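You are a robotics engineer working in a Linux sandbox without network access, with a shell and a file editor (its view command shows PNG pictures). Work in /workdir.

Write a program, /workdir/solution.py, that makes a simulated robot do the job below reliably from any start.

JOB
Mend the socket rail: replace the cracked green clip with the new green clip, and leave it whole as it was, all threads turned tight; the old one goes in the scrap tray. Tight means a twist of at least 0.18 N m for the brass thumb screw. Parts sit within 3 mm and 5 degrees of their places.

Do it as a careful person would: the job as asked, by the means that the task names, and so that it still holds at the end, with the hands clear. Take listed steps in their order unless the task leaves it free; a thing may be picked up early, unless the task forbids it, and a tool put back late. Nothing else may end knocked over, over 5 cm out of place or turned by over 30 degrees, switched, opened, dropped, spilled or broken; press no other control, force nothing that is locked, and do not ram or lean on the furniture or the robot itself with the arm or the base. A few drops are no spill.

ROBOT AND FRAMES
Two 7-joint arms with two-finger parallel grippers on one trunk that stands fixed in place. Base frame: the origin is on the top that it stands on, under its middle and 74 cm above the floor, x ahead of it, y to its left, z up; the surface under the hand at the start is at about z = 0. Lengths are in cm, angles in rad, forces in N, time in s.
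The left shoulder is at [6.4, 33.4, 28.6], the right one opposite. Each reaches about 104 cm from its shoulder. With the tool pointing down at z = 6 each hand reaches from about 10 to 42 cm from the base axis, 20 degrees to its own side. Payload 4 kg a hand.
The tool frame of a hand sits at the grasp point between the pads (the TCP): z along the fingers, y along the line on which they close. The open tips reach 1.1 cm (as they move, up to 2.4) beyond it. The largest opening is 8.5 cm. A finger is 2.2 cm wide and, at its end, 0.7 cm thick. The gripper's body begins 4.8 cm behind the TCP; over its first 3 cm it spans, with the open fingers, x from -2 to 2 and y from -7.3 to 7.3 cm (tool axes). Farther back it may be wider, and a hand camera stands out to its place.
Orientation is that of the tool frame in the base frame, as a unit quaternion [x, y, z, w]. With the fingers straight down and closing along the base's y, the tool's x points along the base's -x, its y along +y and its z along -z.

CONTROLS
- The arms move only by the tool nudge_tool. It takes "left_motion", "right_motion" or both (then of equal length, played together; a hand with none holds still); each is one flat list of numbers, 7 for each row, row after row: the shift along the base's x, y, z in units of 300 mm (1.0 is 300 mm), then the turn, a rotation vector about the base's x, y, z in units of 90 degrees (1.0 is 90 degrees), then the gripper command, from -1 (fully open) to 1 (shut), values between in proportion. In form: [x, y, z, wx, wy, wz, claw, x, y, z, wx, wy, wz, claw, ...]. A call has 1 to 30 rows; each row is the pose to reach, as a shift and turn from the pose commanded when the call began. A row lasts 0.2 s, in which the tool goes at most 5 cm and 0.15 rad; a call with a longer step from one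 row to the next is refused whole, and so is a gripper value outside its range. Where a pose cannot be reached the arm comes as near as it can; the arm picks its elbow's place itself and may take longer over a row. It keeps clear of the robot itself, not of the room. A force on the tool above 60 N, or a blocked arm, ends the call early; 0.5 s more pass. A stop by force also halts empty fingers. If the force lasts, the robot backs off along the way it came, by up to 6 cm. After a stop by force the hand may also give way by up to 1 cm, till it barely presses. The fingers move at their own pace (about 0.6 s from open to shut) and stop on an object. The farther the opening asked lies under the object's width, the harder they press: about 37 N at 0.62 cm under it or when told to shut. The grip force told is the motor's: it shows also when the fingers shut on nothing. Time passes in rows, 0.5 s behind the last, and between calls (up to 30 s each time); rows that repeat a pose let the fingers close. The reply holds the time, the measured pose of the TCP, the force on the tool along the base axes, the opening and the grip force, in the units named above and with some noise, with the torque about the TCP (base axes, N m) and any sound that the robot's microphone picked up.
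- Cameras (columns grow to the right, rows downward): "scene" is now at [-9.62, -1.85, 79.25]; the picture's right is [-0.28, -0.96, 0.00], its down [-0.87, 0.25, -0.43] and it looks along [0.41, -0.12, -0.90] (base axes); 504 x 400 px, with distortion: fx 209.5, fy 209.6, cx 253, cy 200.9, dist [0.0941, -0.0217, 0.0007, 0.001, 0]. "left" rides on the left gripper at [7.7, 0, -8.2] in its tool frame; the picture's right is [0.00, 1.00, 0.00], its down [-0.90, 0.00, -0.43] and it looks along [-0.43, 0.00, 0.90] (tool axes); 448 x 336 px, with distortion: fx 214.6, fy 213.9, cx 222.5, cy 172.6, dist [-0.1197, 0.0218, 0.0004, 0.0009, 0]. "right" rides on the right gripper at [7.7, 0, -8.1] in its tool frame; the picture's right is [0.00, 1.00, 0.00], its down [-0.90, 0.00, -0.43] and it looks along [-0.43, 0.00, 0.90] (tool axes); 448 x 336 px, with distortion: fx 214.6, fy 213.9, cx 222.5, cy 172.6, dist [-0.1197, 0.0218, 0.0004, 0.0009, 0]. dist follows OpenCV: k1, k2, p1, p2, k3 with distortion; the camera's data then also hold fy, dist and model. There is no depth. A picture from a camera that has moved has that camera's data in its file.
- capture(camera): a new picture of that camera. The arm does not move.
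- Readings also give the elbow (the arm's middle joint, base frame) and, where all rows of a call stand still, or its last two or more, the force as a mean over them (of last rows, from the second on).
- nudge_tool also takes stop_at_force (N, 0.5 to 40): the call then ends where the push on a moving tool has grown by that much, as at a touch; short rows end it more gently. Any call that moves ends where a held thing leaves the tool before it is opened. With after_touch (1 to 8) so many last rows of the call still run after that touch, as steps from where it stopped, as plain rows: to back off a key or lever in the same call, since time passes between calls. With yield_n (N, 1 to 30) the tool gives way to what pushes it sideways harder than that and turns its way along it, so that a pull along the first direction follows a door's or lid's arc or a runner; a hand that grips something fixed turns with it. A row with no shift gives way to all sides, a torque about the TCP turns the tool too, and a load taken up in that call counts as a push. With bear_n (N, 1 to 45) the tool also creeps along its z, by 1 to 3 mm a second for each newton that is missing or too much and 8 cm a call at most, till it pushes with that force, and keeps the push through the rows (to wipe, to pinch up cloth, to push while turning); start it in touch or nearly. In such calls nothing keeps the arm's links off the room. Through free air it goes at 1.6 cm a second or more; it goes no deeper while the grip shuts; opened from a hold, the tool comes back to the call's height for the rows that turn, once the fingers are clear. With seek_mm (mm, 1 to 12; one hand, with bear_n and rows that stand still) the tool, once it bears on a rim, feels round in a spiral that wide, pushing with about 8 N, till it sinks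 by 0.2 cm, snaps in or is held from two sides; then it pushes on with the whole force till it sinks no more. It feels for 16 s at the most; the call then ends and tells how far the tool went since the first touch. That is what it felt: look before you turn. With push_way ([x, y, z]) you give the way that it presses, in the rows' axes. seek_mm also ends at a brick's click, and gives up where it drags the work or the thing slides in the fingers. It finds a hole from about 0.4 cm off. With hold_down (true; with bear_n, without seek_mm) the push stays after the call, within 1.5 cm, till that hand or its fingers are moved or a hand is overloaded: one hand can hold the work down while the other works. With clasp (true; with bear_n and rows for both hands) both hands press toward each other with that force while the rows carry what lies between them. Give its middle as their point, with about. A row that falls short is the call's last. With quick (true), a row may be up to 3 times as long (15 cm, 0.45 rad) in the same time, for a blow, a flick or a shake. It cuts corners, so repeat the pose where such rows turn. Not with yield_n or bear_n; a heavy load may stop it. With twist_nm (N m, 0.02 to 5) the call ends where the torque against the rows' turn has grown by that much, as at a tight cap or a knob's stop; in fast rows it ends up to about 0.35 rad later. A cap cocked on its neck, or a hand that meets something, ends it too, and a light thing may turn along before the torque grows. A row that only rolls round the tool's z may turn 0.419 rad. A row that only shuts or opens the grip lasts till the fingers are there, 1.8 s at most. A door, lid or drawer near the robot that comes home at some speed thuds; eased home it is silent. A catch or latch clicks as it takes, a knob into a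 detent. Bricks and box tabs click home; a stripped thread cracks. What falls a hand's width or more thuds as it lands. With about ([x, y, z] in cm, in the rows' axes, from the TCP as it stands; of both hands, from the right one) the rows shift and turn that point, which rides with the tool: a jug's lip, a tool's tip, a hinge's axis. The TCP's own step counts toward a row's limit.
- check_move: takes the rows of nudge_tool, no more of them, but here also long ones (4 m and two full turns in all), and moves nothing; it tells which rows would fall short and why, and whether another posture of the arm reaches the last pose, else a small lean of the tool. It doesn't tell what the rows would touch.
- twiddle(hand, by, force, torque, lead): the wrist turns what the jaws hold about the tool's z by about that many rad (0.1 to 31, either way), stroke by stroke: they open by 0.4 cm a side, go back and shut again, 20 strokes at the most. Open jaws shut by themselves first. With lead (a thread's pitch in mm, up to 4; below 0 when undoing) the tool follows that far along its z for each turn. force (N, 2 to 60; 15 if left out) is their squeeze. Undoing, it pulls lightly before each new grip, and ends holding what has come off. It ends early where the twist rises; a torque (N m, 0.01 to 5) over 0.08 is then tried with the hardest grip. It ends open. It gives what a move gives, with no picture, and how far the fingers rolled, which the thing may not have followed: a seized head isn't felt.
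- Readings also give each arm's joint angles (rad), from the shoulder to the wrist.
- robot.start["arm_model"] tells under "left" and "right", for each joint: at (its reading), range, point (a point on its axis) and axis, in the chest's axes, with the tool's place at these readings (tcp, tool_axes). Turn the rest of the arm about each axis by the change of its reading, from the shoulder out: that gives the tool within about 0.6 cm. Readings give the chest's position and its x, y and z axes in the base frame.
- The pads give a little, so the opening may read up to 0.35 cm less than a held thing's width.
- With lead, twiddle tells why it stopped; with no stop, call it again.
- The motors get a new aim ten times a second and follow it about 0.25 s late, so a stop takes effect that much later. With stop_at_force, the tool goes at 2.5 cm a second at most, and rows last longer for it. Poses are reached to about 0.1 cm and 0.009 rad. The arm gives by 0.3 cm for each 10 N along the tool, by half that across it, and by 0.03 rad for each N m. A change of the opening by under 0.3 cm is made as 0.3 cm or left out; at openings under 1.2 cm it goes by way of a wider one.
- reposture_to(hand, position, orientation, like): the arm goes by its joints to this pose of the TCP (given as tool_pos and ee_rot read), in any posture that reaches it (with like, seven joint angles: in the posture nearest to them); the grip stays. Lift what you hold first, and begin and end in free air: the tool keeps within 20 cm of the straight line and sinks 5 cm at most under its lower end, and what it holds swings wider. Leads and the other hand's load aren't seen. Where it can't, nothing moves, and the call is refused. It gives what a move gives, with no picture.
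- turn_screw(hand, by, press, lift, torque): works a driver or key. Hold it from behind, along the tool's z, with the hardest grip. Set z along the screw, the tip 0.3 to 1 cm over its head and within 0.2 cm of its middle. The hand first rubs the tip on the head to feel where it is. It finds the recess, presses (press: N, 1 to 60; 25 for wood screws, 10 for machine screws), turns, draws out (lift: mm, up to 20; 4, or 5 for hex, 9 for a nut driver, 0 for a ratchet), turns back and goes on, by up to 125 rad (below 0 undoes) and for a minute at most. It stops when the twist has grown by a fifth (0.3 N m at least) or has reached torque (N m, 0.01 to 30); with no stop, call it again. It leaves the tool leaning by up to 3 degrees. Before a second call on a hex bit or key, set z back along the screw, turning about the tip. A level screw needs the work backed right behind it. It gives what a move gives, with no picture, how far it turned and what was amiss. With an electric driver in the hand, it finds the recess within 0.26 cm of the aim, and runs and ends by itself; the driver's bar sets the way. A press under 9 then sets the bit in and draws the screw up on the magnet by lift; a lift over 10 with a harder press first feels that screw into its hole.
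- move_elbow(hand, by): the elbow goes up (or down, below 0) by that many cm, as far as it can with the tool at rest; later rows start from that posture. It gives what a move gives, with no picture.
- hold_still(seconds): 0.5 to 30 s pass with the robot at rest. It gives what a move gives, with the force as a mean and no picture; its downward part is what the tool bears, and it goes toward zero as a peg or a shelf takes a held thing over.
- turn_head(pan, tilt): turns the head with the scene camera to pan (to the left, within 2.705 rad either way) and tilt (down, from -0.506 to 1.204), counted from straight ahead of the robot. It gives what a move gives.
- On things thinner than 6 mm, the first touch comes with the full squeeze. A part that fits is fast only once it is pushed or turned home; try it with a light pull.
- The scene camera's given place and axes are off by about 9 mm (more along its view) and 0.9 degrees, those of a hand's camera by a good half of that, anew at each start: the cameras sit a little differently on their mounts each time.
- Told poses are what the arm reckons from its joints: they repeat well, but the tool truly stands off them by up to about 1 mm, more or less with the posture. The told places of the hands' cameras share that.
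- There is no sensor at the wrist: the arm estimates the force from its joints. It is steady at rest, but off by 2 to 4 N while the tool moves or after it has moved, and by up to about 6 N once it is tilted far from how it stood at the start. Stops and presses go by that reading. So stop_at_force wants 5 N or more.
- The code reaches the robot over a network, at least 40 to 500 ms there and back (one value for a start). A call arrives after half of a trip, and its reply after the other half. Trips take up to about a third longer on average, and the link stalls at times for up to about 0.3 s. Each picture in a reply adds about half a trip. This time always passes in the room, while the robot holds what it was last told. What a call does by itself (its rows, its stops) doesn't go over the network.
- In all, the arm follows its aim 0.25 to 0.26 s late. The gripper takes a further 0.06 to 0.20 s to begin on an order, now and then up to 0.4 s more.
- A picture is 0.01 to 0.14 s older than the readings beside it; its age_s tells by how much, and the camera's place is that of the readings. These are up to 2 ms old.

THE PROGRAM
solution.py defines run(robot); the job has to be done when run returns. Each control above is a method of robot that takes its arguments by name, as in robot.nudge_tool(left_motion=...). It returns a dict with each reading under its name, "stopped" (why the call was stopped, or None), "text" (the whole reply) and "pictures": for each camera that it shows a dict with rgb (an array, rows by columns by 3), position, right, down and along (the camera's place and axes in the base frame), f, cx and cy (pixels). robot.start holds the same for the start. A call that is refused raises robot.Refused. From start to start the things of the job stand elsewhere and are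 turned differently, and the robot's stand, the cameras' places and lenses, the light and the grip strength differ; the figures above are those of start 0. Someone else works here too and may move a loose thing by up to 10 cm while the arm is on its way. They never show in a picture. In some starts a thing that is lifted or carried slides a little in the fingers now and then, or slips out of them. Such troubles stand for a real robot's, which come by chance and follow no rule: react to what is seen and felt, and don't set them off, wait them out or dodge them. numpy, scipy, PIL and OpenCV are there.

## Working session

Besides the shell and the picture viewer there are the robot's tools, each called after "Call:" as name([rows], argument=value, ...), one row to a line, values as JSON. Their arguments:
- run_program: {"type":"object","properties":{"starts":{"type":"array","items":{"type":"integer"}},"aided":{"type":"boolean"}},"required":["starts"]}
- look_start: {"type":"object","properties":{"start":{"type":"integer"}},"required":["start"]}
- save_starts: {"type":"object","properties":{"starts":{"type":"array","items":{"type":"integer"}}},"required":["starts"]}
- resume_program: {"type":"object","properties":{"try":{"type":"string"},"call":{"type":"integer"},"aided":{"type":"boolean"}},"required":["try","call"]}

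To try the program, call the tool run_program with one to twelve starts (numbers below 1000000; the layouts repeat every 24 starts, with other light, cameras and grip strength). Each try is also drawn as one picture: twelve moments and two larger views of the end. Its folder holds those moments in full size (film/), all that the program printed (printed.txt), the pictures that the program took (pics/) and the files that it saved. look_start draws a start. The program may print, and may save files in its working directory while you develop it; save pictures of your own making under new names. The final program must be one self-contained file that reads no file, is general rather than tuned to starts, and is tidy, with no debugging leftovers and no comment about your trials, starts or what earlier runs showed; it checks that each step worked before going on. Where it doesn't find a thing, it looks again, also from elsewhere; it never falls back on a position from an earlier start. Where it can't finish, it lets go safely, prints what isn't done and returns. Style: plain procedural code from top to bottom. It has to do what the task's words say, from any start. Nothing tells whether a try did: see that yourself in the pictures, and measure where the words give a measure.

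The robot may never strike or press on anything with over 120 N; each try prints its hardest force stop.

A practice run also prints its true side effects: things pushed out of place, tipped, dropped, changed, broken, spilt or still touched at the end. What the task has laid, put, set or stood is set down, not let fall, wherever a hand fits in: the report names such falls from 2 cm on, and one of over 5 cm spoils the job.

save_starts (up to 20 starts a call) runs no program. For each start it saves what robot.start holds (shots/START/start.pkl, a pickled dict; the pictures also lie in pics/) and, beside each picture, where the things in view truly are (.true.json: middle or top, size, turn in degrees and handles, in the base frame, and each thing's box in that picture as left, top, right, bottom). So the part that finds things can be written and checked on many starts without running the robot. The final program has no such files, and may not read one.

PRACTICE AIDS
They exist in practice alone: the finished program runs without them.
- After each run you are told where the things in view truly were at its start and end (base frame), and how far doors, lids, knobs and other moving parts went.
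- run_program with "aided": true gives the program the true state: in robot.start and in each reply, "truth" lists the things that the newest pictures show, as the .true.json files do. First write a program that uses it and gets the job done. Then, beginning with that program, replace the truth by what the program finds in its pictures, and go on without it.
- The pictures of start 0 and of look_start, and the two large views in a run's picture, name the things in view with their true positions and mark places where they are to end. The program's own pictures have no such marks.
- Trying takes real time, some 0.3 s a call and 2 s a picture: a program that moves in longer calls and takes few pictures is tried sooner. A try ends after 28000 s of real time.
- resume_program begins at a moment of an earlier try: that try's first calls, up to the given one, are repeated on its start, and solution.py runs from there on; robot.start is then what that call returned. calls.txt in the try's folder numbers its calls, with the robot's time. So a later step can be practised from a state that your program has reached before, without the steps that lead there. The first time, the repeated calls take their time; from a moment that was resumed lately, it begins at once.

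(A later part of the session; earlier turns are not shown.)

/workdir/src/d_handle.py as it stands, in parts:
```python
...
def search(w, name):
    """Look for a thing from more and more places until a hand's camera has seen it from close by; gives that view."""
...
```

Call:
run_program(starts=[4,5,6,7,10,11,14,17,18,19,21,23], aided=true)

```text
start 4: the program ran to its end; ended at 1553 s after 324 calls; force stops 0; side effects: none; picture: runs/019_start4/film.png
truly, at the start (base frame, cm): socket rail board middle [17.7, -19.3, 1.9], turned -44.0 degrees; red clip middle [6.2, -8.1, 3.6], turned -44.0 degrees; red-banded socket middle [6.2, -8.1, 5.6], turned -44.0 degrees; white clip middle [8.9, -10.7, 3.6], turned -44.0 degrees; white-banded socket middle [8.9, -10.7, 5.6], turned -44.0 degrees; yellow clip middle [11.6, -13.4, 3.6], turned -44.0 degrees; yellow-banded socket middle [11.6, -13.4, 5.6], turned -44.0 degrees; green clip middle [-2.1, -19.3, 1.4], turned 4.0 degrees; green-banded socket middle [14.4, -16.1, 5.6], turned -44.0 degrees; orange clip middle [17.1, -18.7, 3.6], turned -44.0 degrees; orange-banded socket middle [17.1, -18.7, 5.6], turned -44.0 degrees; blue clip middle [19.8, -21.4, 3.6], turned -44.0 degrees; blue-banded socket middle [19.8, -21.4, 5.6], turned -44.0 degrees; end stop middle [23.0, -24.5, 3.0], turned -44.0 degrees; brass thumb screw middle [23.8, -25.3, 3.8], turned -44.0 degrees; cracked green clip middle [14.4, -16.1, 3.6], turned -44.0 degrees
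truly, at the end (base frame, cm): socket rail board middle [18.4, -18.6, 1.9], turned -43.0 degrees; red clip middle [6.9, -7.5, 3.6], turned -44.0 degrees; red-banded socket middle [6.9, -7.5, 5.6], turned -51.0 degrees; white clip middle [9.6, -10.2, 3.6], turned -44.0 degrees; white-banded socket middle [9.6, -10.2, 5.6], turned -41.0 degrees; yellow clip middle [12.4, -12.8, 3.6], turned -44.0 degrees; yellow-banded socket middle [12.4, -12.8, 5.6], turned -44.0 degrees; green clip middle [15.1, -15.4, 3.6], turned -44.0 degrees; green-banded socket middle [15.2, -15.4, 5.6], turned -46.0 degrees; orange clip middle [17.9, -18.0, 3.6], turned -44.0 degrees; orange-banded socket middle [18.0, -18.0, 5.6], turned -49.0 degrees; blue clip middle [20.7, -20.6, 3.6], turned -44.0 degrees; blue-banded socket middle [20.7, -20.7, 5.6], turned -51.0 degrees; end stop middle [24.6, -24.3, 3.0], turned -42.0 degrees; brass thumb screw middle [25.4, -25.1, 4.4], turned 153.0 degrees; cracked green clip middle [48.3, -54.9, 1.8], turned 15.0 degrees
Stopped because the thumb screw does not take its thread. Not done: tighten the thumb screw; check the rail; take the hands clear

start 5: the program ran to its end; ended at 1667 s after 331 calls; force stops 0; side effects: none; picture: runs/019_start5/film.png
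truly, at the start (base frame, cm): socket rail board middle [26.4, 25.2, 1.9], turned -102.0 degrees; red clip middle [29.7, 41.0, 3.6], turned -102.0 degrees; red-banded socket middle [29.7, 41.0, 5.6], turned -102.0 degrees; white clip middle [28.9, 37.3, 3.6], turned -102.0 degrees; white-banded socket middle [28.9, 37.3, 5.6], turned -102.0 degrees; yellow clip middle [28.1, 33.5, 3.6], turned -102.0 degrees; yellow-banded socket middle [28.1, 33.5, 5.6], turned -102.0 degrees; green clip middle [4.7, 51.5, 1.4], turned -81.0 degrees; green-banded socket middle [27.4, 29.8, 5.6], turned -102.0 degrees; orange clip middle [26.6, 26.1, 3.6], turned -102.0 degrees; orange-banded socket middle [26.6, 26.1, 5.6], turned -102.0 degrees; blue clip middle [25.8, 22.3, 3.6], turned -102.0 degrees; blue-banded socket middle [25.8, 22.3, 5.6], turned -102.0 degrees; end stop middle [24.9, 18.0, 3.0], turned -102.0 degrees; brass thumb screw middle [24.7, 16.9, 3.8], turned -102.0 degrees; cracked green clip middle [27.4, 29.8, 3.6], turned -102.0 degrees
truly, at the end (base frame, cm): socket rail board middle [25.7, 24.0, 1.9], turned -102.0 degrees; red clip middle [28.9, 39.7, 3.6], turned -102.0 degrees; red-banded socket middle [28.9, 39.7, 5.6], turned -106.0 degrees; white clip middle [28.1, 36.0, 3.6], turned -102.0 degrees; white-banded socket middle [28.2, 36.0, 5.6], turned -104.0 degrees; yellow clip middle [27.3, 32.2, 3.6], turned -102.0 degrees; yellow-banded socket middle [27.3, 32.2, 5.6], turned -104.0 degrees; green clip middle [26.6, 28.5, 3.6], turned -102.0 degrees; green-banded socket middle [26.6, 28.5, 5.6], turned -101.0 degrees; orange clip middle [25.8, 24.8, 3.6], turned -102.0 degrees; orange-banded socket middle [25.7, 24.8, 5.6], turned -101.0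 degrees; blue clip middle [25.0, 21.0, 3.6], turned -103.0 degrees; blue-banded socket middle [25.0, 21.0, 5.6], turned -105.0 degrees; end stop middle [23.9, 15.8, 3.0], turned -102.0 degrees; brass thumb screw middle [23.7, 14.7, 4.4], turned -99.0 degrees; cracked green clip middle [15.3, -12.8, 1.8], turned -30.0 degrees
Stopped because the thumb screw does not take its thread. Not done: tighten the thumb screw; check the rail; take the hands clear

start 6: the program ran to its end; ended at 327 s after 65 calls; force stops 0; side effects: none; picture: runs/019_start6/film.png
truly, at the start (base frame, cm): socket rail board middle [27.9, -26.7, 1.9], turned -46.0 degrees; red clip middle [16.7, -15.1, 3.6], turned -46.0 degrees; red-banded socket middle [16.7, -15.1, 5.6], turned -46.0 degrees; white clip middle [19.4, -17.8, 3.6], turned -46.0 degrees; white-banded socket middle [19.4, -17.8, 5.6], turned -46.0 degrees; yellow clip middle [22.0, -20.6, 3.6], turned -46.0 degrees; yellow-banded socket middle [22.0, -20.6, 5.6], turned -46.0 degrees; green clip middle [7.1, -12.9, 1.4], turned -8.0 degrees; green-banded socket middle [24.7, -23.3, 5.6], turned -46.0 degrees; orange clip middle [27.3, -26.1, 3.6], turned -46.0 degrees; orange-banded socket middle [27.3, -26.1, 5.6], turned -46.0 degrees; blue clip middle [30.0, -28.8, 3.6], turned -46.0 degrees; blue-banded socket middle [30.0, -28.8, 5.6], turned -46.0 degrees; end stop middle [33.1, -32.0, 3.0], turned -46.0 degrees; brass thumb screw middle [33.8, -32.8, 3.8], turned -46.0 degrees; cracked green clip middle [24.7, -23.3, 3.6], turned -46.0 degrees
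truly, at the end (base frame, cm): socket rail board middle [29.4, -28.1, 1.9], turned -46.0 degrees; red clip middle [18.2, -16.5, 3.6], turned -46.0 degrees; red-banded socket middle [18.2, -16.5, 5.6], turned -46.0 degrees; white clip middle [20.9, -19.3, 3.6], turned -46.0 degrees; white-banded socket middle [20.8, -19.3, 5.6], turned -46.0 degrees; yellow clip middle [23.5, -22.0, 3.6], turned -46.0 degrees; yellow-banded socket middle [23.5, -22.0, 5.6], turned -46.0 degrees; green clip middle [7.1, -12.9, 1.4], turned -8.0 degrees; green-banded socket middle [26.1, -24.8, 5.6], turned -46.0 degrees; orange clip middle [28.8, -27.5, 3.6], turned -46.0 degrees; orange-banded socket middle [28.8, -27.5, 5.6], turned -46.0 degrees; blue clip middle [31.4, -30.3, 3.6], turned -46.0 degrees; blue-banded socket middle [31.4, -30.3, 5.6], turned -46.0 degrees; end stop middle [34.5, -33.5, 3.0], turned -46.0 degrees; brass thumb screw middle [35.3, -34.3, 4.3], turned -121.0 degrees; cracked green clip middle [26.1, -24.8, 3.6], turned -46.0 degrees
Stopped because the end stop does not come off the rail. Not done: undo the thumb screw; set the end stop aside; slide the clips off; fetch the new clip; move the socket to the new clip; scrap the cracked clip; slide the clips on; put the end stop back; tighten the thumb screw; check the rail; take the hands clear

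start 7: the program ran to its end; ended at 1778 s after 327 calls; force stops 0; side effects: none; picture: runs/019_start7/film.png
truly, at the start (base frame, cm): socket rail board middle [35.0, -24.6, 1.9], turned -16.0 degrees; red clip middle [19.5, -20.1, 3.6], turned -16.0 degrees; red-banded socket middle [19.5, -20.1, 5.6], turned -16.0 degrees; white clip middle [23.2, -21.2, 3.6], turned -16.0 degrees; white-banded socket middle [23.2, -21.2, 5.6], turned -16.0 degrees; yellow clip middle [26.8, -22.2, 3.6], turned -16.0 degrees; yellow-banded socket middle [26.8, -22.2, 5.6], turned -16.0 degrees; green clip middle [-5.1, -19.1, 1.4], turned -28.0 degrees; green-banded socket middle [30.5, -23.3, 5.6], turned -16.0 degrees; orange clip middle [34.1, -24.4, 3.6], turned -16.0 degrees; orange-banded socket middle [34.1, -24.4, 5.6], turned -16.0 degrees; blue clip middle [37.8, -25.4, 3.6], turned -16.0 degrees; blue-banded socket middle [37.8, -25.4, 5.6], turned -16.0 degrees; end stop middle [42.1, -26.7, 3.0], turned -16.0 degrees; brass thumb screw middle [43.1, -27.0, 3.8], turned -16.0 degrees; cracked green clip middle [30.5, -23.3, 3.6], turned -16.0 degrees
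truly, at the end (base frame, cm): socket rail board middle [36.4, -24.8, 1.9], turned -16.0 degrees; red clip middle [20.9, -20.3, 3.6], turned -16.0 degrees; red-banded socket middle [20.9, -20.3, 5.6], turned -17.0 degrees; white clip middle [24.6, -21.4, 3.6], turned -16.0 degrees; white-banded socket middle [24.5, -21.3, 5.6], turned -17.0 degrees; yellow clip middle [28.2, -22.4, 3.6], turned -16.0 degrees; yellow-banded socket middle [28.2, -22.4, 5.6], turned -17.0 degrees; green clip middle [31.9, -23.5, 3.6], turned -16.0 degrees; green-banded socket middle [31.9, -23.5, 5.6], turned -16.0 degrees; orange clip middle [35.6, -24.5, 3.6], turned -16.0 degrees; orange-banded socket middle [35.5, -24.5, 5.6], turned -17.0 degrees; blue clip middle [39.2, -25.6, 3.6], turned -16.0 degrees; blue-banded socket middle [39.1, -25.6, 5.6], turned -16.0 degrees; end stop middle [43.5, -26.9, 3.0], turned -17.0 degrees; brass thumb screw middle [44.6, -27.2, 4.3], turned -82.0 degrees; cracked green clip middle [48.6, -55.1, 1.8], turned -45.0 degrees
Stopped because the thumb screw does not take its thread. Not done: tighten the thumb screw; check the rail; take the hands clear

start 10: the program ran to its end; ended at 849 s after 273 calls; force stops 0; side effects: none; picture: runs/019_start10/film.png
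truly, at the start (base frame, cm): socket rail board middle [30.8, -28.1, 1.9], turned -29.0 degrees; red clip middle [16.7, -20.3, 3.6], turned -29.0 degrees; red-banded socket middle [16.7, -20.3, 5.6], turned -29.0 degrees; white clip middle [20.1, -22.1, 3.6], turned -29.0 degrees; white-banded socket middle [20.1, -22.1, 5.6], turned -29.0 degrees; yellow clip middle [23.4, -24.0, 3.6], turned -29.0 degrees; yellow-banded socket middle [23.4, -24.0, 5.6], turned -29.0 degrees; green clip middle [1.9, -19.6, 1.4], turned -38.0 degrees; green-banded socket middle [26.7, -25.8, 5.6], turned -29.0 degrees; orange clip middle [30.1, -27.6, 3.6], turned -29.0 degrees; orange-banded socket middle [30.1, -27.6, 5.6], turned -29.0 degrees; blue clip middle [33.4, -29.5, 3.6], turned -29.0 degrees; blue-banded socket middle [33.4, -29.5, 5.6], turned -29.0 degrees; end stop middle [37.3, -31.6, 3.0], turned -29.0 degrees; brass thumb screw middle [38.3, -32.2, 3.8], turned -29.0 degrees; cracked green clip middle [26.7, -25.8, 3.6], turned -29.0 degrees
truly, at the end (base frame, cm): socket rail board middle [30.9, -28.2, 1.9], turned -29.0 degrees; red clip middle [16.9, -20.4, 3.6], turned -29.0 degrees; red-banded socket middle [16.9, -20.4, 5.6], turned -30.0 degrees; white clip middle [20.2, -22.2, 3.6], turned -29.0 degrees; white-banded socket middle [20.2, -22.2, 5.6], turned -30.0 degrees; yellow clip middle [23.5, -24.1, 3.6], turned -29.0 degrees; yellow-banded socket middle [23.5, -24.1, 5.6], turned -30.0 degrees; green clip middle [26.9, -25.9, 3.6], turned -29.0 degrees; green-banded socket middle [26.8, -26.0, 5.6], turned -34.0 degrees; orange clip middle [30.2, -27.8, 3.6], turned -29.0 degrees; orange-banded socket middle [30.2, -27.8, 5.6], turned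 -29.0 degrees; blue clip middle [33.5, -29.7, 3.6], turned -29.0 degrees; blue-banded socket middle [33.5, -29.6, 5.6], turned -29.0 degrees; end stop middle [37.4, -31.8, 3.0], turned -29.0 degrees; brass thumb screw middle [38.3, -32.3, 3.8], turned 41.0 degrees; cracked green clip middle [48.6, -55.1, 1.8], turned -45.0 degrees
The socket rail is mended.

start 11: the program ran to its end; ended at 994 s after 281 calls; force stops 0; side effects: none; picture: runs/019_start11/film.png
truly, at the start (base frame, cm): socket rail board middle [28.9, -18.9, 1.9], turned -65.0 degrees; red clip middle [22.2, -4.3, 3.6], turned -65.0 degrees; red-banded socket middle [22.2, -4.3, 5.6], turned -65.0 degrees; white clip middle [23.8, -7.7, 3.6], turned -65.0 degrees; white-banded socket middle [23.8, -7.7, 5.6], turned -65.0 degrees; yellow clip middle [25.4, -11.2, 3.6], turned -65.0 degrees; yellow-banded socket middle [25.4, -11.2, 5.6], turned -65.0 degrees; green clip middle [-8.0, -17.2, 1.4], turned -72.0 degrees; green-banded socket middle [27.0, -14.7, 5.6], turned -65.0 degrees; orange clip middle [28.6, -18.1, 3.6], turned -65.0 degrees; orange-banded socket middle [28.6, -18.1, 5.6], turned -65.0 degrees; blue clip middle [30.2, -21.6, 3.6], turned -65.0 degrees; blue-banded socket middle [30.2, -21.6, 5.6], turned -65.0 degrees; end stop middle [32.0, -25.6, 3.0], turned -65.0 degrees; brass thumb screw middle [32.5, -26.6, 3.8], turned -65.0 degrees; cracked green clip middle [27.0, -14.7, 3.6], turned -65.0 degrees
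truly, at the end (base frame, cm): socket rail board middle [28.8, -19.0, 1.9], turned -66.0 degrees; red clip middle [22.2, -4.3, 3.6], turned -66.0 degrees; red-banded socket middle [22.2, -4.2, 5.6], turned -65.0 degrees; white clip middle [23.8, -7.7, 3.6], turned -66.0 degrees; white-banded socket middle [23.8, -7.7, 5.6], turned -66.0 degrees; yellow clip middle [25.4, -11.2, 3.6], turned -66.0 degrees; yellow-banded socket middle [25.4, -11.1, 5.6], turned -66.0 degrees; green clip middle [26.9, -14.7, 3.6], turned -66.0 degrees; green-banded socket middle [26.9, -14.6, 5.6], turned -73.0 degrees; orange clip middle [28.5, -18.1, 3.6], turned -66.0 degrees; orange-banded socket middle [28.5, -18.1, 5.6], turned -66.0 degrees; blue clip middle [30.0, -21.6, 3.6], turned -66.0 degrees; blue-banded socket middle [30.1, -21.7, 5.6], turned -78.0 degrees; end stop middle [32.9, -26.2, 3.0], turned -49.0 degrees; brass thumb screw middle [39.1, -21.6, 2.2], turned 7.0 degrees; cracked green clip middle [41.5, -47.9, 1.8], turned -45.0 degrees
Stopped because the thumb screw does not come out. Not done: tighten the thumb screw; check the rail; take the hands clear

start 14: the program ran to its end; ended at 1687 s after 322 calls; force stops 0; side effects: none; picture: runs/019_start14/film.png
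truly, at the start (base frame, cm): socket rail board middle [26.2, 20.0, 1.9], turned -115.0 degrees; red clip middle [32.9, 34.6, 3.6], turned -115.0 degrees; red-banded socket middle [32.9, 34.6, 5.6], turned -115.0 degrees; white clip middle [31.3, 31.1, 3.6], turned -115.0 degrees; white-banded socket middle [31.3, 31.1, 5.6], turned -115.0 degrees; yellow clip middle [29.7, 27.7, 3.6], turned -115.0 degrees; yellow-banded socket middle [29.7, 27.7, 5.6], turned -115.0 degrees; green clip middle [21.2, 53.5, 1.4], turned -68.0 degrees; green-banded socket middle [28.1, 24.2, 5.6], turned -115.0 degrees; orange clip middle [26.5, 20.8, 3.6], turned -115.0 degrees; orange-banded socket middle [26.5, 20.8, 5.6], turned -115.0 degrees; blue clip middle [24.9, 17.3, 3.6], turned -115.0 degrees; blue-banded socket middle [24.9, 17.3, 5.6], turned -115.0 degrees; end stop middle [23.1, 13.3, 3.0], turned -115.0 degrees; brass thumb screw middle [22.6, 12.3, 3.8], turned -115.0 degrees; cracked green clip middle [28.1, 24.2, 3.6], turned -115.0 degrees
truly, at the end (base frame, cm): socket rail board middle [25.9, 19.9, 1.9], turned -115.0 degrees; red clip middle [32.8, 34.3, 3.6], turned -116.0 degrees; red-banded socket middle [32.8, 34.2, 5.6], turned -111.0 degrees; white clip middle [31.2, 30.9, 3.6], turned -116.0 degrees; white-banded socket middle [31.2, 30.8, 5.6], turned -115.0 degrees; yellow clip middle [29.5, 27.4, 3.6], turned -116.0 degrees; yellow-banded socket middle [29.6, 27.4, 5.6], turned -115.0 degrees; green clip middle [28.0, 24.0, 3.6], turned -116.0 degrees; green-banded socket middle [28.0, 24.0, 5.6], turned -114.0 degrees; orange clip middle [26.3, 20.6, 3.6], turned -116.0 degrees; orange-banded socket middle [26.3, 20.5, 5.6], turned -114.0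 degrees; blue clip middle [24.7, 17.1, 3.6], turned -116.0 degrees; blue-banded socket middle [24.7, 17.1, 5.6], turned -114.0 degrees; end stop middle [22.5, 12.5, 3.0], turned -115.0 degrees; brass thumb screw middle [22.0, 11.5, 4.4], turned 81.0 degrees; cracked green clip middle [15.0, -13.0, 1.8], turned -30.0 degrees
Stopped because the thumb screw does not take its thread. Not done: tighten the thumb screw; check the rail; take the hands clear

start 17: the program ran to its end; ended at 301 s after 59 calls; force stops 0; side effects: none; picture: runs/019_start17/film.png
truly, at the start (base frame, cm): socket rail board middle [27.6, -26.2, 1.9], turned -14.0 degrees; red clip middle [11.9, -22.4, 3.6], turned -14.0 degrees; red-banded socket middle [11.9, -22.4, 5.6], turned -14.0 degrees; white clip middle [15.6, -23.3, 3.6], turned -14.0 degrees; white-banded socket middle [15.6, -23.3, 5.6], turned -14.0 degrees; yellow clip middle [19.3, -24.2, 3.6], turned -14.0 degrees; yellow-banded socket middle [19.3, -24.2, 5.6], turned -14.0 degrees; green clip middle [-1.3, -11.5, 1.4], turned -32.0 degrees; green-banded socket middle [23.0, -25.1, 5.6], turned -14.0 degrees; orange clip middle [26.7, -26.0, 3.6], turned -14.0 degrees; orange-banded socket middle [26.7, -26.0, 5.6], turned -14.0 degrees; blue clip middle [30.4, -26.9, 3.6], turned -14.0 degrees; blue-banded socket middle [30.4, -26.9, 5.6], turned -14.0 degrees; end stop middle [34.8, -28.0, 3.0], turned -14.0 degrees; brass thumb screw middle [35.8, -28.2, 3.8], turned -14.0 degrees; cracked green clip middle [23.0, -25.1, 3.6], turned -14.0 degrees
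truly, at the end (base frame, cm): socket rail board middle [29.2, -26.8, 1.9], turned -14.0 degrees; red clip middle [13.6, -23.0, 3.6], turned -14.0 degrees; red-banded socket middle [13.5, -22.9, 5.6], turned -14.0 degrees; white clip middle [17.2, -23.9, 3.6], turned -14.0 degrees; white-banded socket middle [17.2, -23.8, 5.6], turned -14.0 degrees; yellow clip middle [20.9, -24.8, 3.6], turned -14.0 degrees; yellow-banded socket middle [20.9, -24.8, 5.6], turned -14.0 degrees; green clip middle [-1.3, -11.5, 1.4], turned -32.0 degrees; green-banded socket middle [24.6, -25.7, 5.6], turned -14.0 degrees; orange clip middle [28.3, -26.6, 3.6], turned -14.0 degrees; orange-banded socket middle [28.3, -26.6, 5.6], turned -14.0 degrees; blue clip middle [32.0, -27.5, 3.6], turned -14.0 degrees; blue-banded socket middle [32.0, -27.5, 5.6], turned -14.0 degrees; end stop middle [36.4, -28.5, 3.0], turned -14.0 degrees; brass thumb screw middle [37.4, -28.8, 4.3], turned 107.0 degrees; cracked green clip middle [24.6, -25.7, 3.6], turned -14.0 degrees
Stopped because the end stop does not come off the rail. Not done: undo the thumb screw; set the end stop aside; slide the clips off; fetch the new clip; move the socket to the new clip; scrap the cracked clip; slide the clips on; put the end stop back; tighten the thumb screw; check the rail; take the hands clear

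start 18: the program ran to its end; ended at 1728 s after 344 calls; force stops 0; side effects: none; picture: runs/019_start18/film.png
truly, at the start (base frame, cm): socket rail board middle [25.6, 24.8, 1.9], turned -119.0 degrees; red clip middle [33.3, 38.9, 3.6], turned -119.0 degrees; red-banded socket middle [33.3, 38.9, 5.6], turned -119.0 degrees; white clip middle [31.5, 35.6, 3.6], turned -119.0 degrees; white-banded socket middle [31.5, 35.6, 5.6], turned -119.0 degrees; yellow clip middle [29.6, 32.3, 3.6], turned -119.0 degrees; yellow-banded socket middle [29.6, 32.3, 5.6], turned -119.0 degrees; green clip middle [21.9, 50.8, 1.4], turned -64.0 degrees; green-banded socket middle [27.8, 28.9, 5.6], turned -119.0 degrees; orange clip middle [26.0, 25.6, 3.6], turned -119.0 degrees; orange-banded socket middle [26.0, 25.6, 5.6], turned -119.0 degrees; blue clip middle [24.1, 22.3, 3.6], turned -119.0 degrees; blue-banded socket middle [24.1, 22.3, 5.6], turned -119.0 degrees; end stop middle [22.0, 18.4, 3.0], turned -119.0 degrees; brass thumb screw middle [21.5, 17.4, 3.8], turned -119.0 degrees; cracked green clip middle [27.8, 28.9, 3.6], turned -119.0 degrees
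truly, at the end (base frame, cm): socket rail board middle [25.6, 24.4, 1.9], turned -119.0 degrees; red clip middle [33.3, 38.5, 3.6], turned -119.0 degrees; red-banded socket middle [33.4, 38.5, 5.6], turned -119.0 degrees; white clip middle [31.5, 35.2, 3.6], turned -119.0 degrees; white-banded socket middle [31.5, 35.2, 5.6], turned -120.0 degrees; yellow clip middle [29.7, 31.9, 3.6], turned -119.0 degrees; yellow-banded socket middle [29.7, 31.9, 5.6], turned -119.0 degrees; green clip middle [27.8, 28.5, 3.6], turned -119.0 degrees; green-banded socket middle [27.8, 28.5, 5.6], turned -119.0 degrees; orange clip middle [26.0, 25.2, 3.6], turned -119.0 degrees; orange-banded socket middle [25.9, 25.2, 5.6], turned -119.0 degrees; blue clip middle [24.1, 21.9, 3.6], turned -119.0 degrees; blue-banded socket middle [24.1, 21.8, 5.6], turned -119.0 degrees; end stop middle [21.6, 17.2, 3.0], turned -118.0 degrees; brass thumb screw middle [21.1, 16.2, 4.4], turned -40.0 degrees; cracked green clip middle [15.3, -12.8, 1.8], turned -30.0 degrees
Stopped because the thumb screw does not take its thread. Not done: tighten the thumb screw; check the rail; take the hands clear

start 19: the program ran to its end; ended at 1159 s after 431 calls; force stops 0; side effects: none; picture: runs/019_start19/film.png
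truly, at the start (base frame, cm): socket rail board middle [22.5, -32.8, 1.9], turned -41.0 degrees; red clip middle [10.4, -22.3, 3.6], turned -41.0 degrees; red-banded socket middle [10.4, -22.3, 5.6], turned -41.0 degrees; white clip middle [13.3, -24.8, 3.6], turned -41.0 degrees; white-banded socket middle [13.3, -24.8, 5.6], turned -41.0 degrees; yellow clip middle [16.1, -27.3, 3.6], turned -41.0 degrees; yellow-banded socket middle [16.1, -27.3, 5.6], turned -41.0 degrees; green clip middle [-3.5, -14.6, 1.4], turned -69.0 degrees; green-banded socket middle [19.0, -29.8, 5.6], turned -41.0 degrees; orange clip middle [21.9, -32.3, 3.6], turned -41.0 degrees; orange-banded socket middle [21.9, -32.3, 5.6], turned -41.0 degrees; blue clip middle [24.8, -34.8, 3.6], turned -41.0 degrees; blue-banded socket middle [24.8, -34.8, 5.6], turned -41.0 degrees; end stop middle [28.1, -37.7, 3.0], turned -41.0 degrees; brass thumb screw middle [29.0, -38.4, 3.8], turned -41.0 degrees; cracked green clip middle [19.0, -29.8, 3.6], turned -41.0 degrees
truly, at the end (base frame, cm): socket rail board middle [22.7, -32.8, 1.9], turned -41.0 degrees; red clip middle [10.5, -22.3, 3.6], turned -41.0 degrees; red-banded socket middle [10.5, -22.3, 5.6], turned -41.0 degrees; white clip middle [13.4, -24.8, 3.6], turned -41.0 degrees; white-banded socket middle [13.4, -24.8, 5.6], turned -41.0 degrees; yellow clip middle [16.2, -27.3, 3.6], turned -41.0 degrees; yellow-banded socket middle [16.3, -27.3, 5.6], turned -41.0 degrees; green clip middle [19.4, -29.9, 3.6], turned -41.0 degrees; green-banded socket middle [19.4, -29.9, 5.6], turned -38.0 degrees; orange clip middle [33.6, -42.1, 3.6], turned -41.0 degrees; orange-banded socket middle [33.6, -42.1, 5.6], turned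 -41.0 degrees; blue clip middle [36.6, -44.8, 3.6], turned -40.0 degrees; blue-banded socket middle [36.6, -44.9, 5.6], turned -41.0 degrees; end stop middle [42.0, -38.1, 0.8], turned -41.0 degrees; brass thumb screw middle [42.8, -38.9, 2.2], turned 75.0 degrees; cracked green clip middle [48.7, -54.9, 1.8], turned -45.0 degrees
Stopped because the fingers do not get round the orange clip. Not done: slide the clips on; put the end stop back; tighten the thumb screw; check the rail; take the hands clear

start 21: the program ran to its end; ended at 1775 s after 331 calls; force stops 0; side effects: none; picture: runs/019_start21/film.png
truly, at the start (base frame, cm): socket rail board middle [24.6, -27.1, 1.9], turned -32.0 degrees; red clip middle [10.9, -18.6, 3.6], turned -32.0 degrees; red-banded socket middle [10.9, -18.6, 5.6], turned -32.0 degrees; white clip middle [14.1, -20.6, 3.6], turned -32.0 degrees; white-banded socket middle [14.1, -20.6, 5.6], turned -32.0 degrees; yellow clip middle [17.4, -22.6, 3.6], turned -32.0 degrees; yellow-banded socket middle [17.4, -22.6, 5.6], turned -32.0 degrees; green clip middle [3.4, -9.3, 1.4], turned -35.0 degrees; green-banded socket middle [20.6, -24.6, 5.6], turned -32.0 degrees; orange clip middle [23.8, -26.6, 3.6], turned -32.0 degrees; orange-banded socket middle [23.8, -26.6, 5.6], turned -32.0 degrees; blue clip middle [27.1, -28.6, 3.6], turned -32.0 degrees; blue-banded socket middle [27.1, -28.6, 5.6], turned -32.0 degrees; end stop middle [30.8, -31.0, 3.0], turned -32.0 degrees; brass thumb screw middle [31.8, -31.6, 3.8], turned -32.0 degrees; cracked green clip middle [20.6, -24.6, 3.6], turned -32.0 degrees
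truly, at the end (base frame, cm): socket rail board middle [25.4, -27.8, 1.9], turned -33.0 degrees; red clip middle [11.8, -19.2, 3.6], turned -33.0 degrees; red-banded socket middle [11.9, -19.2, 5.6], turned -38.0 degrees; white clip middle [15.1, -21.3, 3.6], turned -33.0 degrees; white-banded socket middle [15.1, -21.3, 5.6], turned -31.0 degrees; yellow clip middle [18.3, -23.3, 3.6], turned -33.0 degrees; yellow-banded socket middle [18.3, -23.3, 5.6], turned -33.0 degrees; green clip middle [21.6, -25.3, 3.6], turned -33.0 degrees; green-banded socket middle [21.6, -25.3, 5.6], turned -39.0 degrees; orange clip middle [24.8, -27.4, 3.6], turned -33.0 degrees; orange-banded socket middle [24.8, -27.4, 5.6], turned -35.0 degrees; blue clip middle [28.0, -29.5, 3.6], turned -33.0 degrees; blue-banded socket middle [28.0, -29.5, 5.6], turned -35.0 degrees; end stop middle [32.2, -32.1, 3.0], turned -30.0 degrees; brass thumb screw middle [33.2, -32.5, 4.4], turned -167.0 degrees; cracked green clip middle [48.7, -55.0, 1.8], turned -45.0 degrees
Stopped because the thumb screw does not take its thread. Not done: tighten the thumb screw; check the rail; take the hands clear

start 23: the program ran to its end; ended at 1712 s after 346 calls; force stops 0; side effects: none; picture: runs/019_start23/film.png
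truly, at the start (base frame, cm): socket rail board middle [31.8, -24.2, 1.9], turned -53.0 degrees; red clip middle [22.1, -11.4, 3.6], turned -53.0 degrees; red-banded socket middle [22.1, -11.4, 5.6], turned -53.0 degrees; white clip middle [24.4, -14.5, 3.6], turned -53.0 degrees; white-banded socket middle [24.4, -14.5, 5.6], turned -53.0 degrees; yellow clip middle [26.7, -17.5, 3.6], turned -53.0 degrees; yellow-banded socket middle [26.7, -17.5, 5.6], turned -53.0 degrees; green clip middle [-3.2, -28.0, 1.4], turned -19.0 degrees; green-banded socket middle [29.0, -20.5, 5.6], turned -53.0 degrees; orange clip middle [31.3, -23.6, 3.6], turned -53.0 degrees; orange-banded socket middle [31.3, -23.6, 5.6], turned -53.0 degrees; blue clip middle [33.6, -26.6, 3.6], turned -53.0 degrees; blue-banded socket middle [33.6, -26.6, 5.6], turned -53.0 degrees; end stop middle [36.3, -30.1, 3.0], turned -53.0 degrees; brass thumb screw middle [37.0, -31.0, 3.8], turned -53.0 degrees; cracked green clip middle [29.0, -20.5, 3.6], turned -53.0 degrees
truly, at the end (base frame, cm): socket rail board middle [32.4, -25.5, 1.9], turned -54.0 degrees; red clip middle [22.9, -12.5, 3.6], turned -54.0 degrees; red-banded socket middle [22.9, -12.6, 5.6], turned -54.0 degrees; white clip middle [25.2, -15.6, 3.6], turned -54.0 degrees; white-banded socket middle [25.1, -15.6, 5.6], turned -54.0 degrees; yellow clip middle [27.4, -18.7, 3.6], turned -54.0 degrees; yellow-banded socket middle [27.4, -18.7, 5.6], turned -54.0 degrees; green clip middle [29.6, -21.8, 3.6], turned -54.0 degrees; green-banded socket middle [29.6, -21.7, 5.6], turned -52.0 degrees; orange clip middle [31.8, -24.9, 3.6], turned -54.0 degrees; orange-banded socket middle [31.8, -24.9, 5.6], turned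 -58.0 degrees; blue clip middle [34.1, -27.9, 3.6], turned -54.0 degrees; blue-banded socket middle [34.0, -27.9, 5.6], turned -54.0 degrees; end stop middle [37.4, -32.0, 3.0], turned -49.0 degrees; brass thumb screw middle [38.2, -32.8, 4.4], turned -118.0 degrees; cracked green clip middle [48.2, -54.9, 1.8], turned 15.0 degrees
Stopped because the thumb screw does not take its thread. Not done: tighten the thumb screw; check the rail; take the hands clear
```

```bash
cd /workdir && cat > tw.sh <<'E'
# compact twiddle history
for d in "$@"; do echo -n "$d: "; grep 'twidd\|unscrew \[\|STEP tighten' runs/${d/_/_start}/log.txt | python -c "
import sys,re
for l in sys.stdin:
    if 'STEP' in l: print('||',end=' ');continue
    m=re.search(r'rolled: ([-\d.]+)',l)
    if m: print('%.1f'%float(m[1])+('OFF' if 'come off' in l else 'T' if 'rose to' in l else 'HARD' if 'too hard' in l else '?' if 'STOP' in l else ''),end=' ')
    else: print('pull(%s)'%re.search(r'f \[.*?, .*?, (.*?)\]',l)[1],end=' ')
print()"; done
E
bash tw.sh 019_{4,5,6,7,10,11,14,17,18,19,21,23}; sed -n '/approach screw/,$p' runs/019_start6/log.txt | head -12 | sed "s/, 'stopped.*//" | cut -c1-210
```

```text
019_4: -2.0 -14.3 pull(-8.7) pull(-6.2) -2.0 -12.7 pull(-8.7) pull(-6.1) -2.0 -0.0T pull(-1.6) || 15.4 12.6 1.0 -2.0 -13.8 pull(-9.3) pull(-6.9) -2.0 -12.7 pull(-2.3) 15.4 12.6 1.0 -2.0 -13.8 pull(-8.8) pull(-7.4) -2.0 -6.5OFF 15.4 12.6 1.0 -2.0 -13.8 pull(-2.0) 
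019_5: -2.0 -14.8 pull(-5.3) pull(-2.9) -2.0 -12.6OFF || 15.2 12.6 1.0 -2.0 -14.3 pull(-9.4) pull(-5.8) -2.0 -12.6 pull(-2.6) 15.5 12.6 1.0 -2.0 -14.1 pull(-8.4) pull(-6.3) -2.0 -9.6T pull(-3.5) 15.4 12.6 1.0 -2.0 -14.3 pull(-9.3) pull(-6.7) -2.0 -12.7 pull(-3.7) 
019_6: -2.0 -14.3 pull(-8.3) pull(-7.4) -2.0 -12.7 pull(-9.1) pull(-6.6) -2.0 -3.3OFF 
019_7: -2.0 -14.3 pull(-6.7) pull(-6.0) -2.0 -12.6 pull(-7.5) pull(-4.9) -2.0 -3.3T pull(-2.1) || 15.0 12.6 1.0 -2.0 -14.8 pull(-6.6) pull(-5.5) -2.0 -12.9OFF 16.6 12.6 1.0 -2.0 -14.1 pull(-6.8) pull(-6.5) -2.0 -9.6T pull(-2.3) 15.4 12.6 1.0 -2.0 -14.8 pull(-6.7) pull(-5.6) -2.0 -12.9 pull(0.4) 
019_10: -2.0 -14.5 pull(-7.8) pull(-4.6) -2.0 -12.6 pull(-8.5) pull(-4.1) -2.0OFF || 18.0 12.6 0.2T 
019_11: -2.0 -14.8 pull(-6.3) pull(-5.1) -2.0 -13.6 pull(-1.2) || 14.5 12.7 1.0 -2.0 -13.4 pull(-9.3) pull(-7.9) -2.0 -12.7OFF 2.1? 0.0? 0.0? 0.0? 0.0? pull(-1.0) pull(0.5) 0.0? 0.0? pull(-0.6) pull(1.4) 0.0? 0.0? pull(0.7) pull(2.4) 
019_14: -2.0 -13.6 pull(-7.9) pull(-6.2) -2.0 -12.7 pull(-8.4) pull(-7.0) -1.9OFF || 14.0 13.6 1.0 -2.0 -14.5 pull(-6.9) pull(-4.4) -2.0 -12.6 pull(0.1) 15.9 12.6 1.0 -2.0 -14.5 pull(-7.1) pull(-7.0) -2.0 -9.4OFF 16.1 12.6 1.0 -2.0 -17.6 pull(-7.8) pull(-6.0) -2.0 -12.6OFF 
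019_17: -2.0 -15.9 pull(-7.4) pull(-6.7) -2.0 -13.6 pull(-1.3) 
019_18: -2.0 -14.1 pull(-8.2) pull(-6.2) -2.0 -12.7 pull(-7.7) pull(-5.5) -2.0OFF || 14.7 12.6 1.0 -2.0 -14.1 pull(-7.7) pull(-6.4) -2.0 -12.7 pull(-0.9) 15.5 15.5 1.0 -2.0 -14.1 pull(-5.3) pull(-4.2) -2.0 -12.6OFF 15.5 12.6 1.0 -2.0 -14.1 pull(-7.1) pull(-5.8) -2.0 -12.7 pull(-1.7) 
019_19: -2.0 -14.8 pull(-8.2) pull(-5.5) -2.0 -12.6 pull(-8.0) pull(-5.6) -2.0OFF 
019_21: -2.0 -14.8 pull(-5.9) pull(-1.3) -2.0 -12.6 pull(-7.4) pull(-3.9) -2.0OFF || 15.0 12.6 1.0 -2.0 -14.8 pull(-7.1) pull(-3.4) -2.0 -13.4OFF 16.6 12.6 1.0 -2.0 -14.8 pull(-5.6) pull(-2.0) -2.0 -10.3OFF 17.1 12.6 1.0 -2.0 -14.8 pull(-7.1) pull(-4.1) -2.0 -13.4OFF 
019_23: -2.0 -14.5 pull(-8.3) pull(-7.0) -2.0 -12.7 pull(-8.8) pull(-6.1) -2.0 -0.0T pull(-1.7) || 14.7 12.6 1.0 -2.0 -14.8 pull(-10.4) pull(-6.4) -2.0 -13.3 pull(-0.9) 17.3 12.6 1.0 -2.0 -14.8 pull(-9.4) pull(-7.1) -2.0 -13.3OFF 17.1 12.6 1.0 -2.0 -14.8 pull(-8.8) pull(-7.4) -2.0 -13.1OFF 
  68.0 approach screw ('right', 60, 0)
  69.9    #37 nudge r take/set_jaws [33.87, -32.76, 6.49] f [1.8, -0.5, 0.9] w 2.64 35.4 sw-5 q7 0.07  
  69.9   inhand v11
  80.2    #39 twidd r unscrew/twiddle [33.8, -32.72, 6.52] f [1.6, -0.1, -0.4] w 3.88 0.1 sw-20 q7 1.45  !! ['fingers rolled: -2.007', 'strokes: 2']
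 151.6    #40 twidd r unscrew/twiddle [33.76, -32.81, 6.88] f [1.1, -0.7, -0.5] w 3.88 0.1 sw-42 q7 2.85  !! ['fingers rolled: -14.312', 'strokes: 6']
 153.2    #41 nudge r unscrew/set_jaws [33.76, -32.81, 6.89] f [1.3, -0.7, -0.8] w 2.64 28.9 sw-42 q7 2.85  
 153.2   inhand v12
 155.4    #43 nudge r undo_screw/unscrew [33.73, -32.75, 7.24] f [-1.5, 1.3, -8.3] w 2.64 28.9 sw-41 q7 2.84  
 155.4 off [0.201, 0.011]
 157.0    #44 nudge r undo_screw/unscrew [33.81, -32.83, 6.92] f [-0.5, -0.1, -7.4] w 2.64 29.7 sw-42 q7 2.86  
 180.9    #45 twidd r unscrew/twiddle [33.82, -32.83, 6.92] f [0.1, -0.4, -1.0] w 3.88 0.1 sw-41 q7 2.76  !! ['fingers rolled: -2.007', 'strokes: 2']
 251.3    #46 twidd r unscrew/twiddle [33.77, -32.88, 7.22] f [0.2, 1.2, -0.6] w 3.91 0.0 sw-42 q7 2.92  !! ['fingers rolled: -12.741', 'strokes: 5']
```

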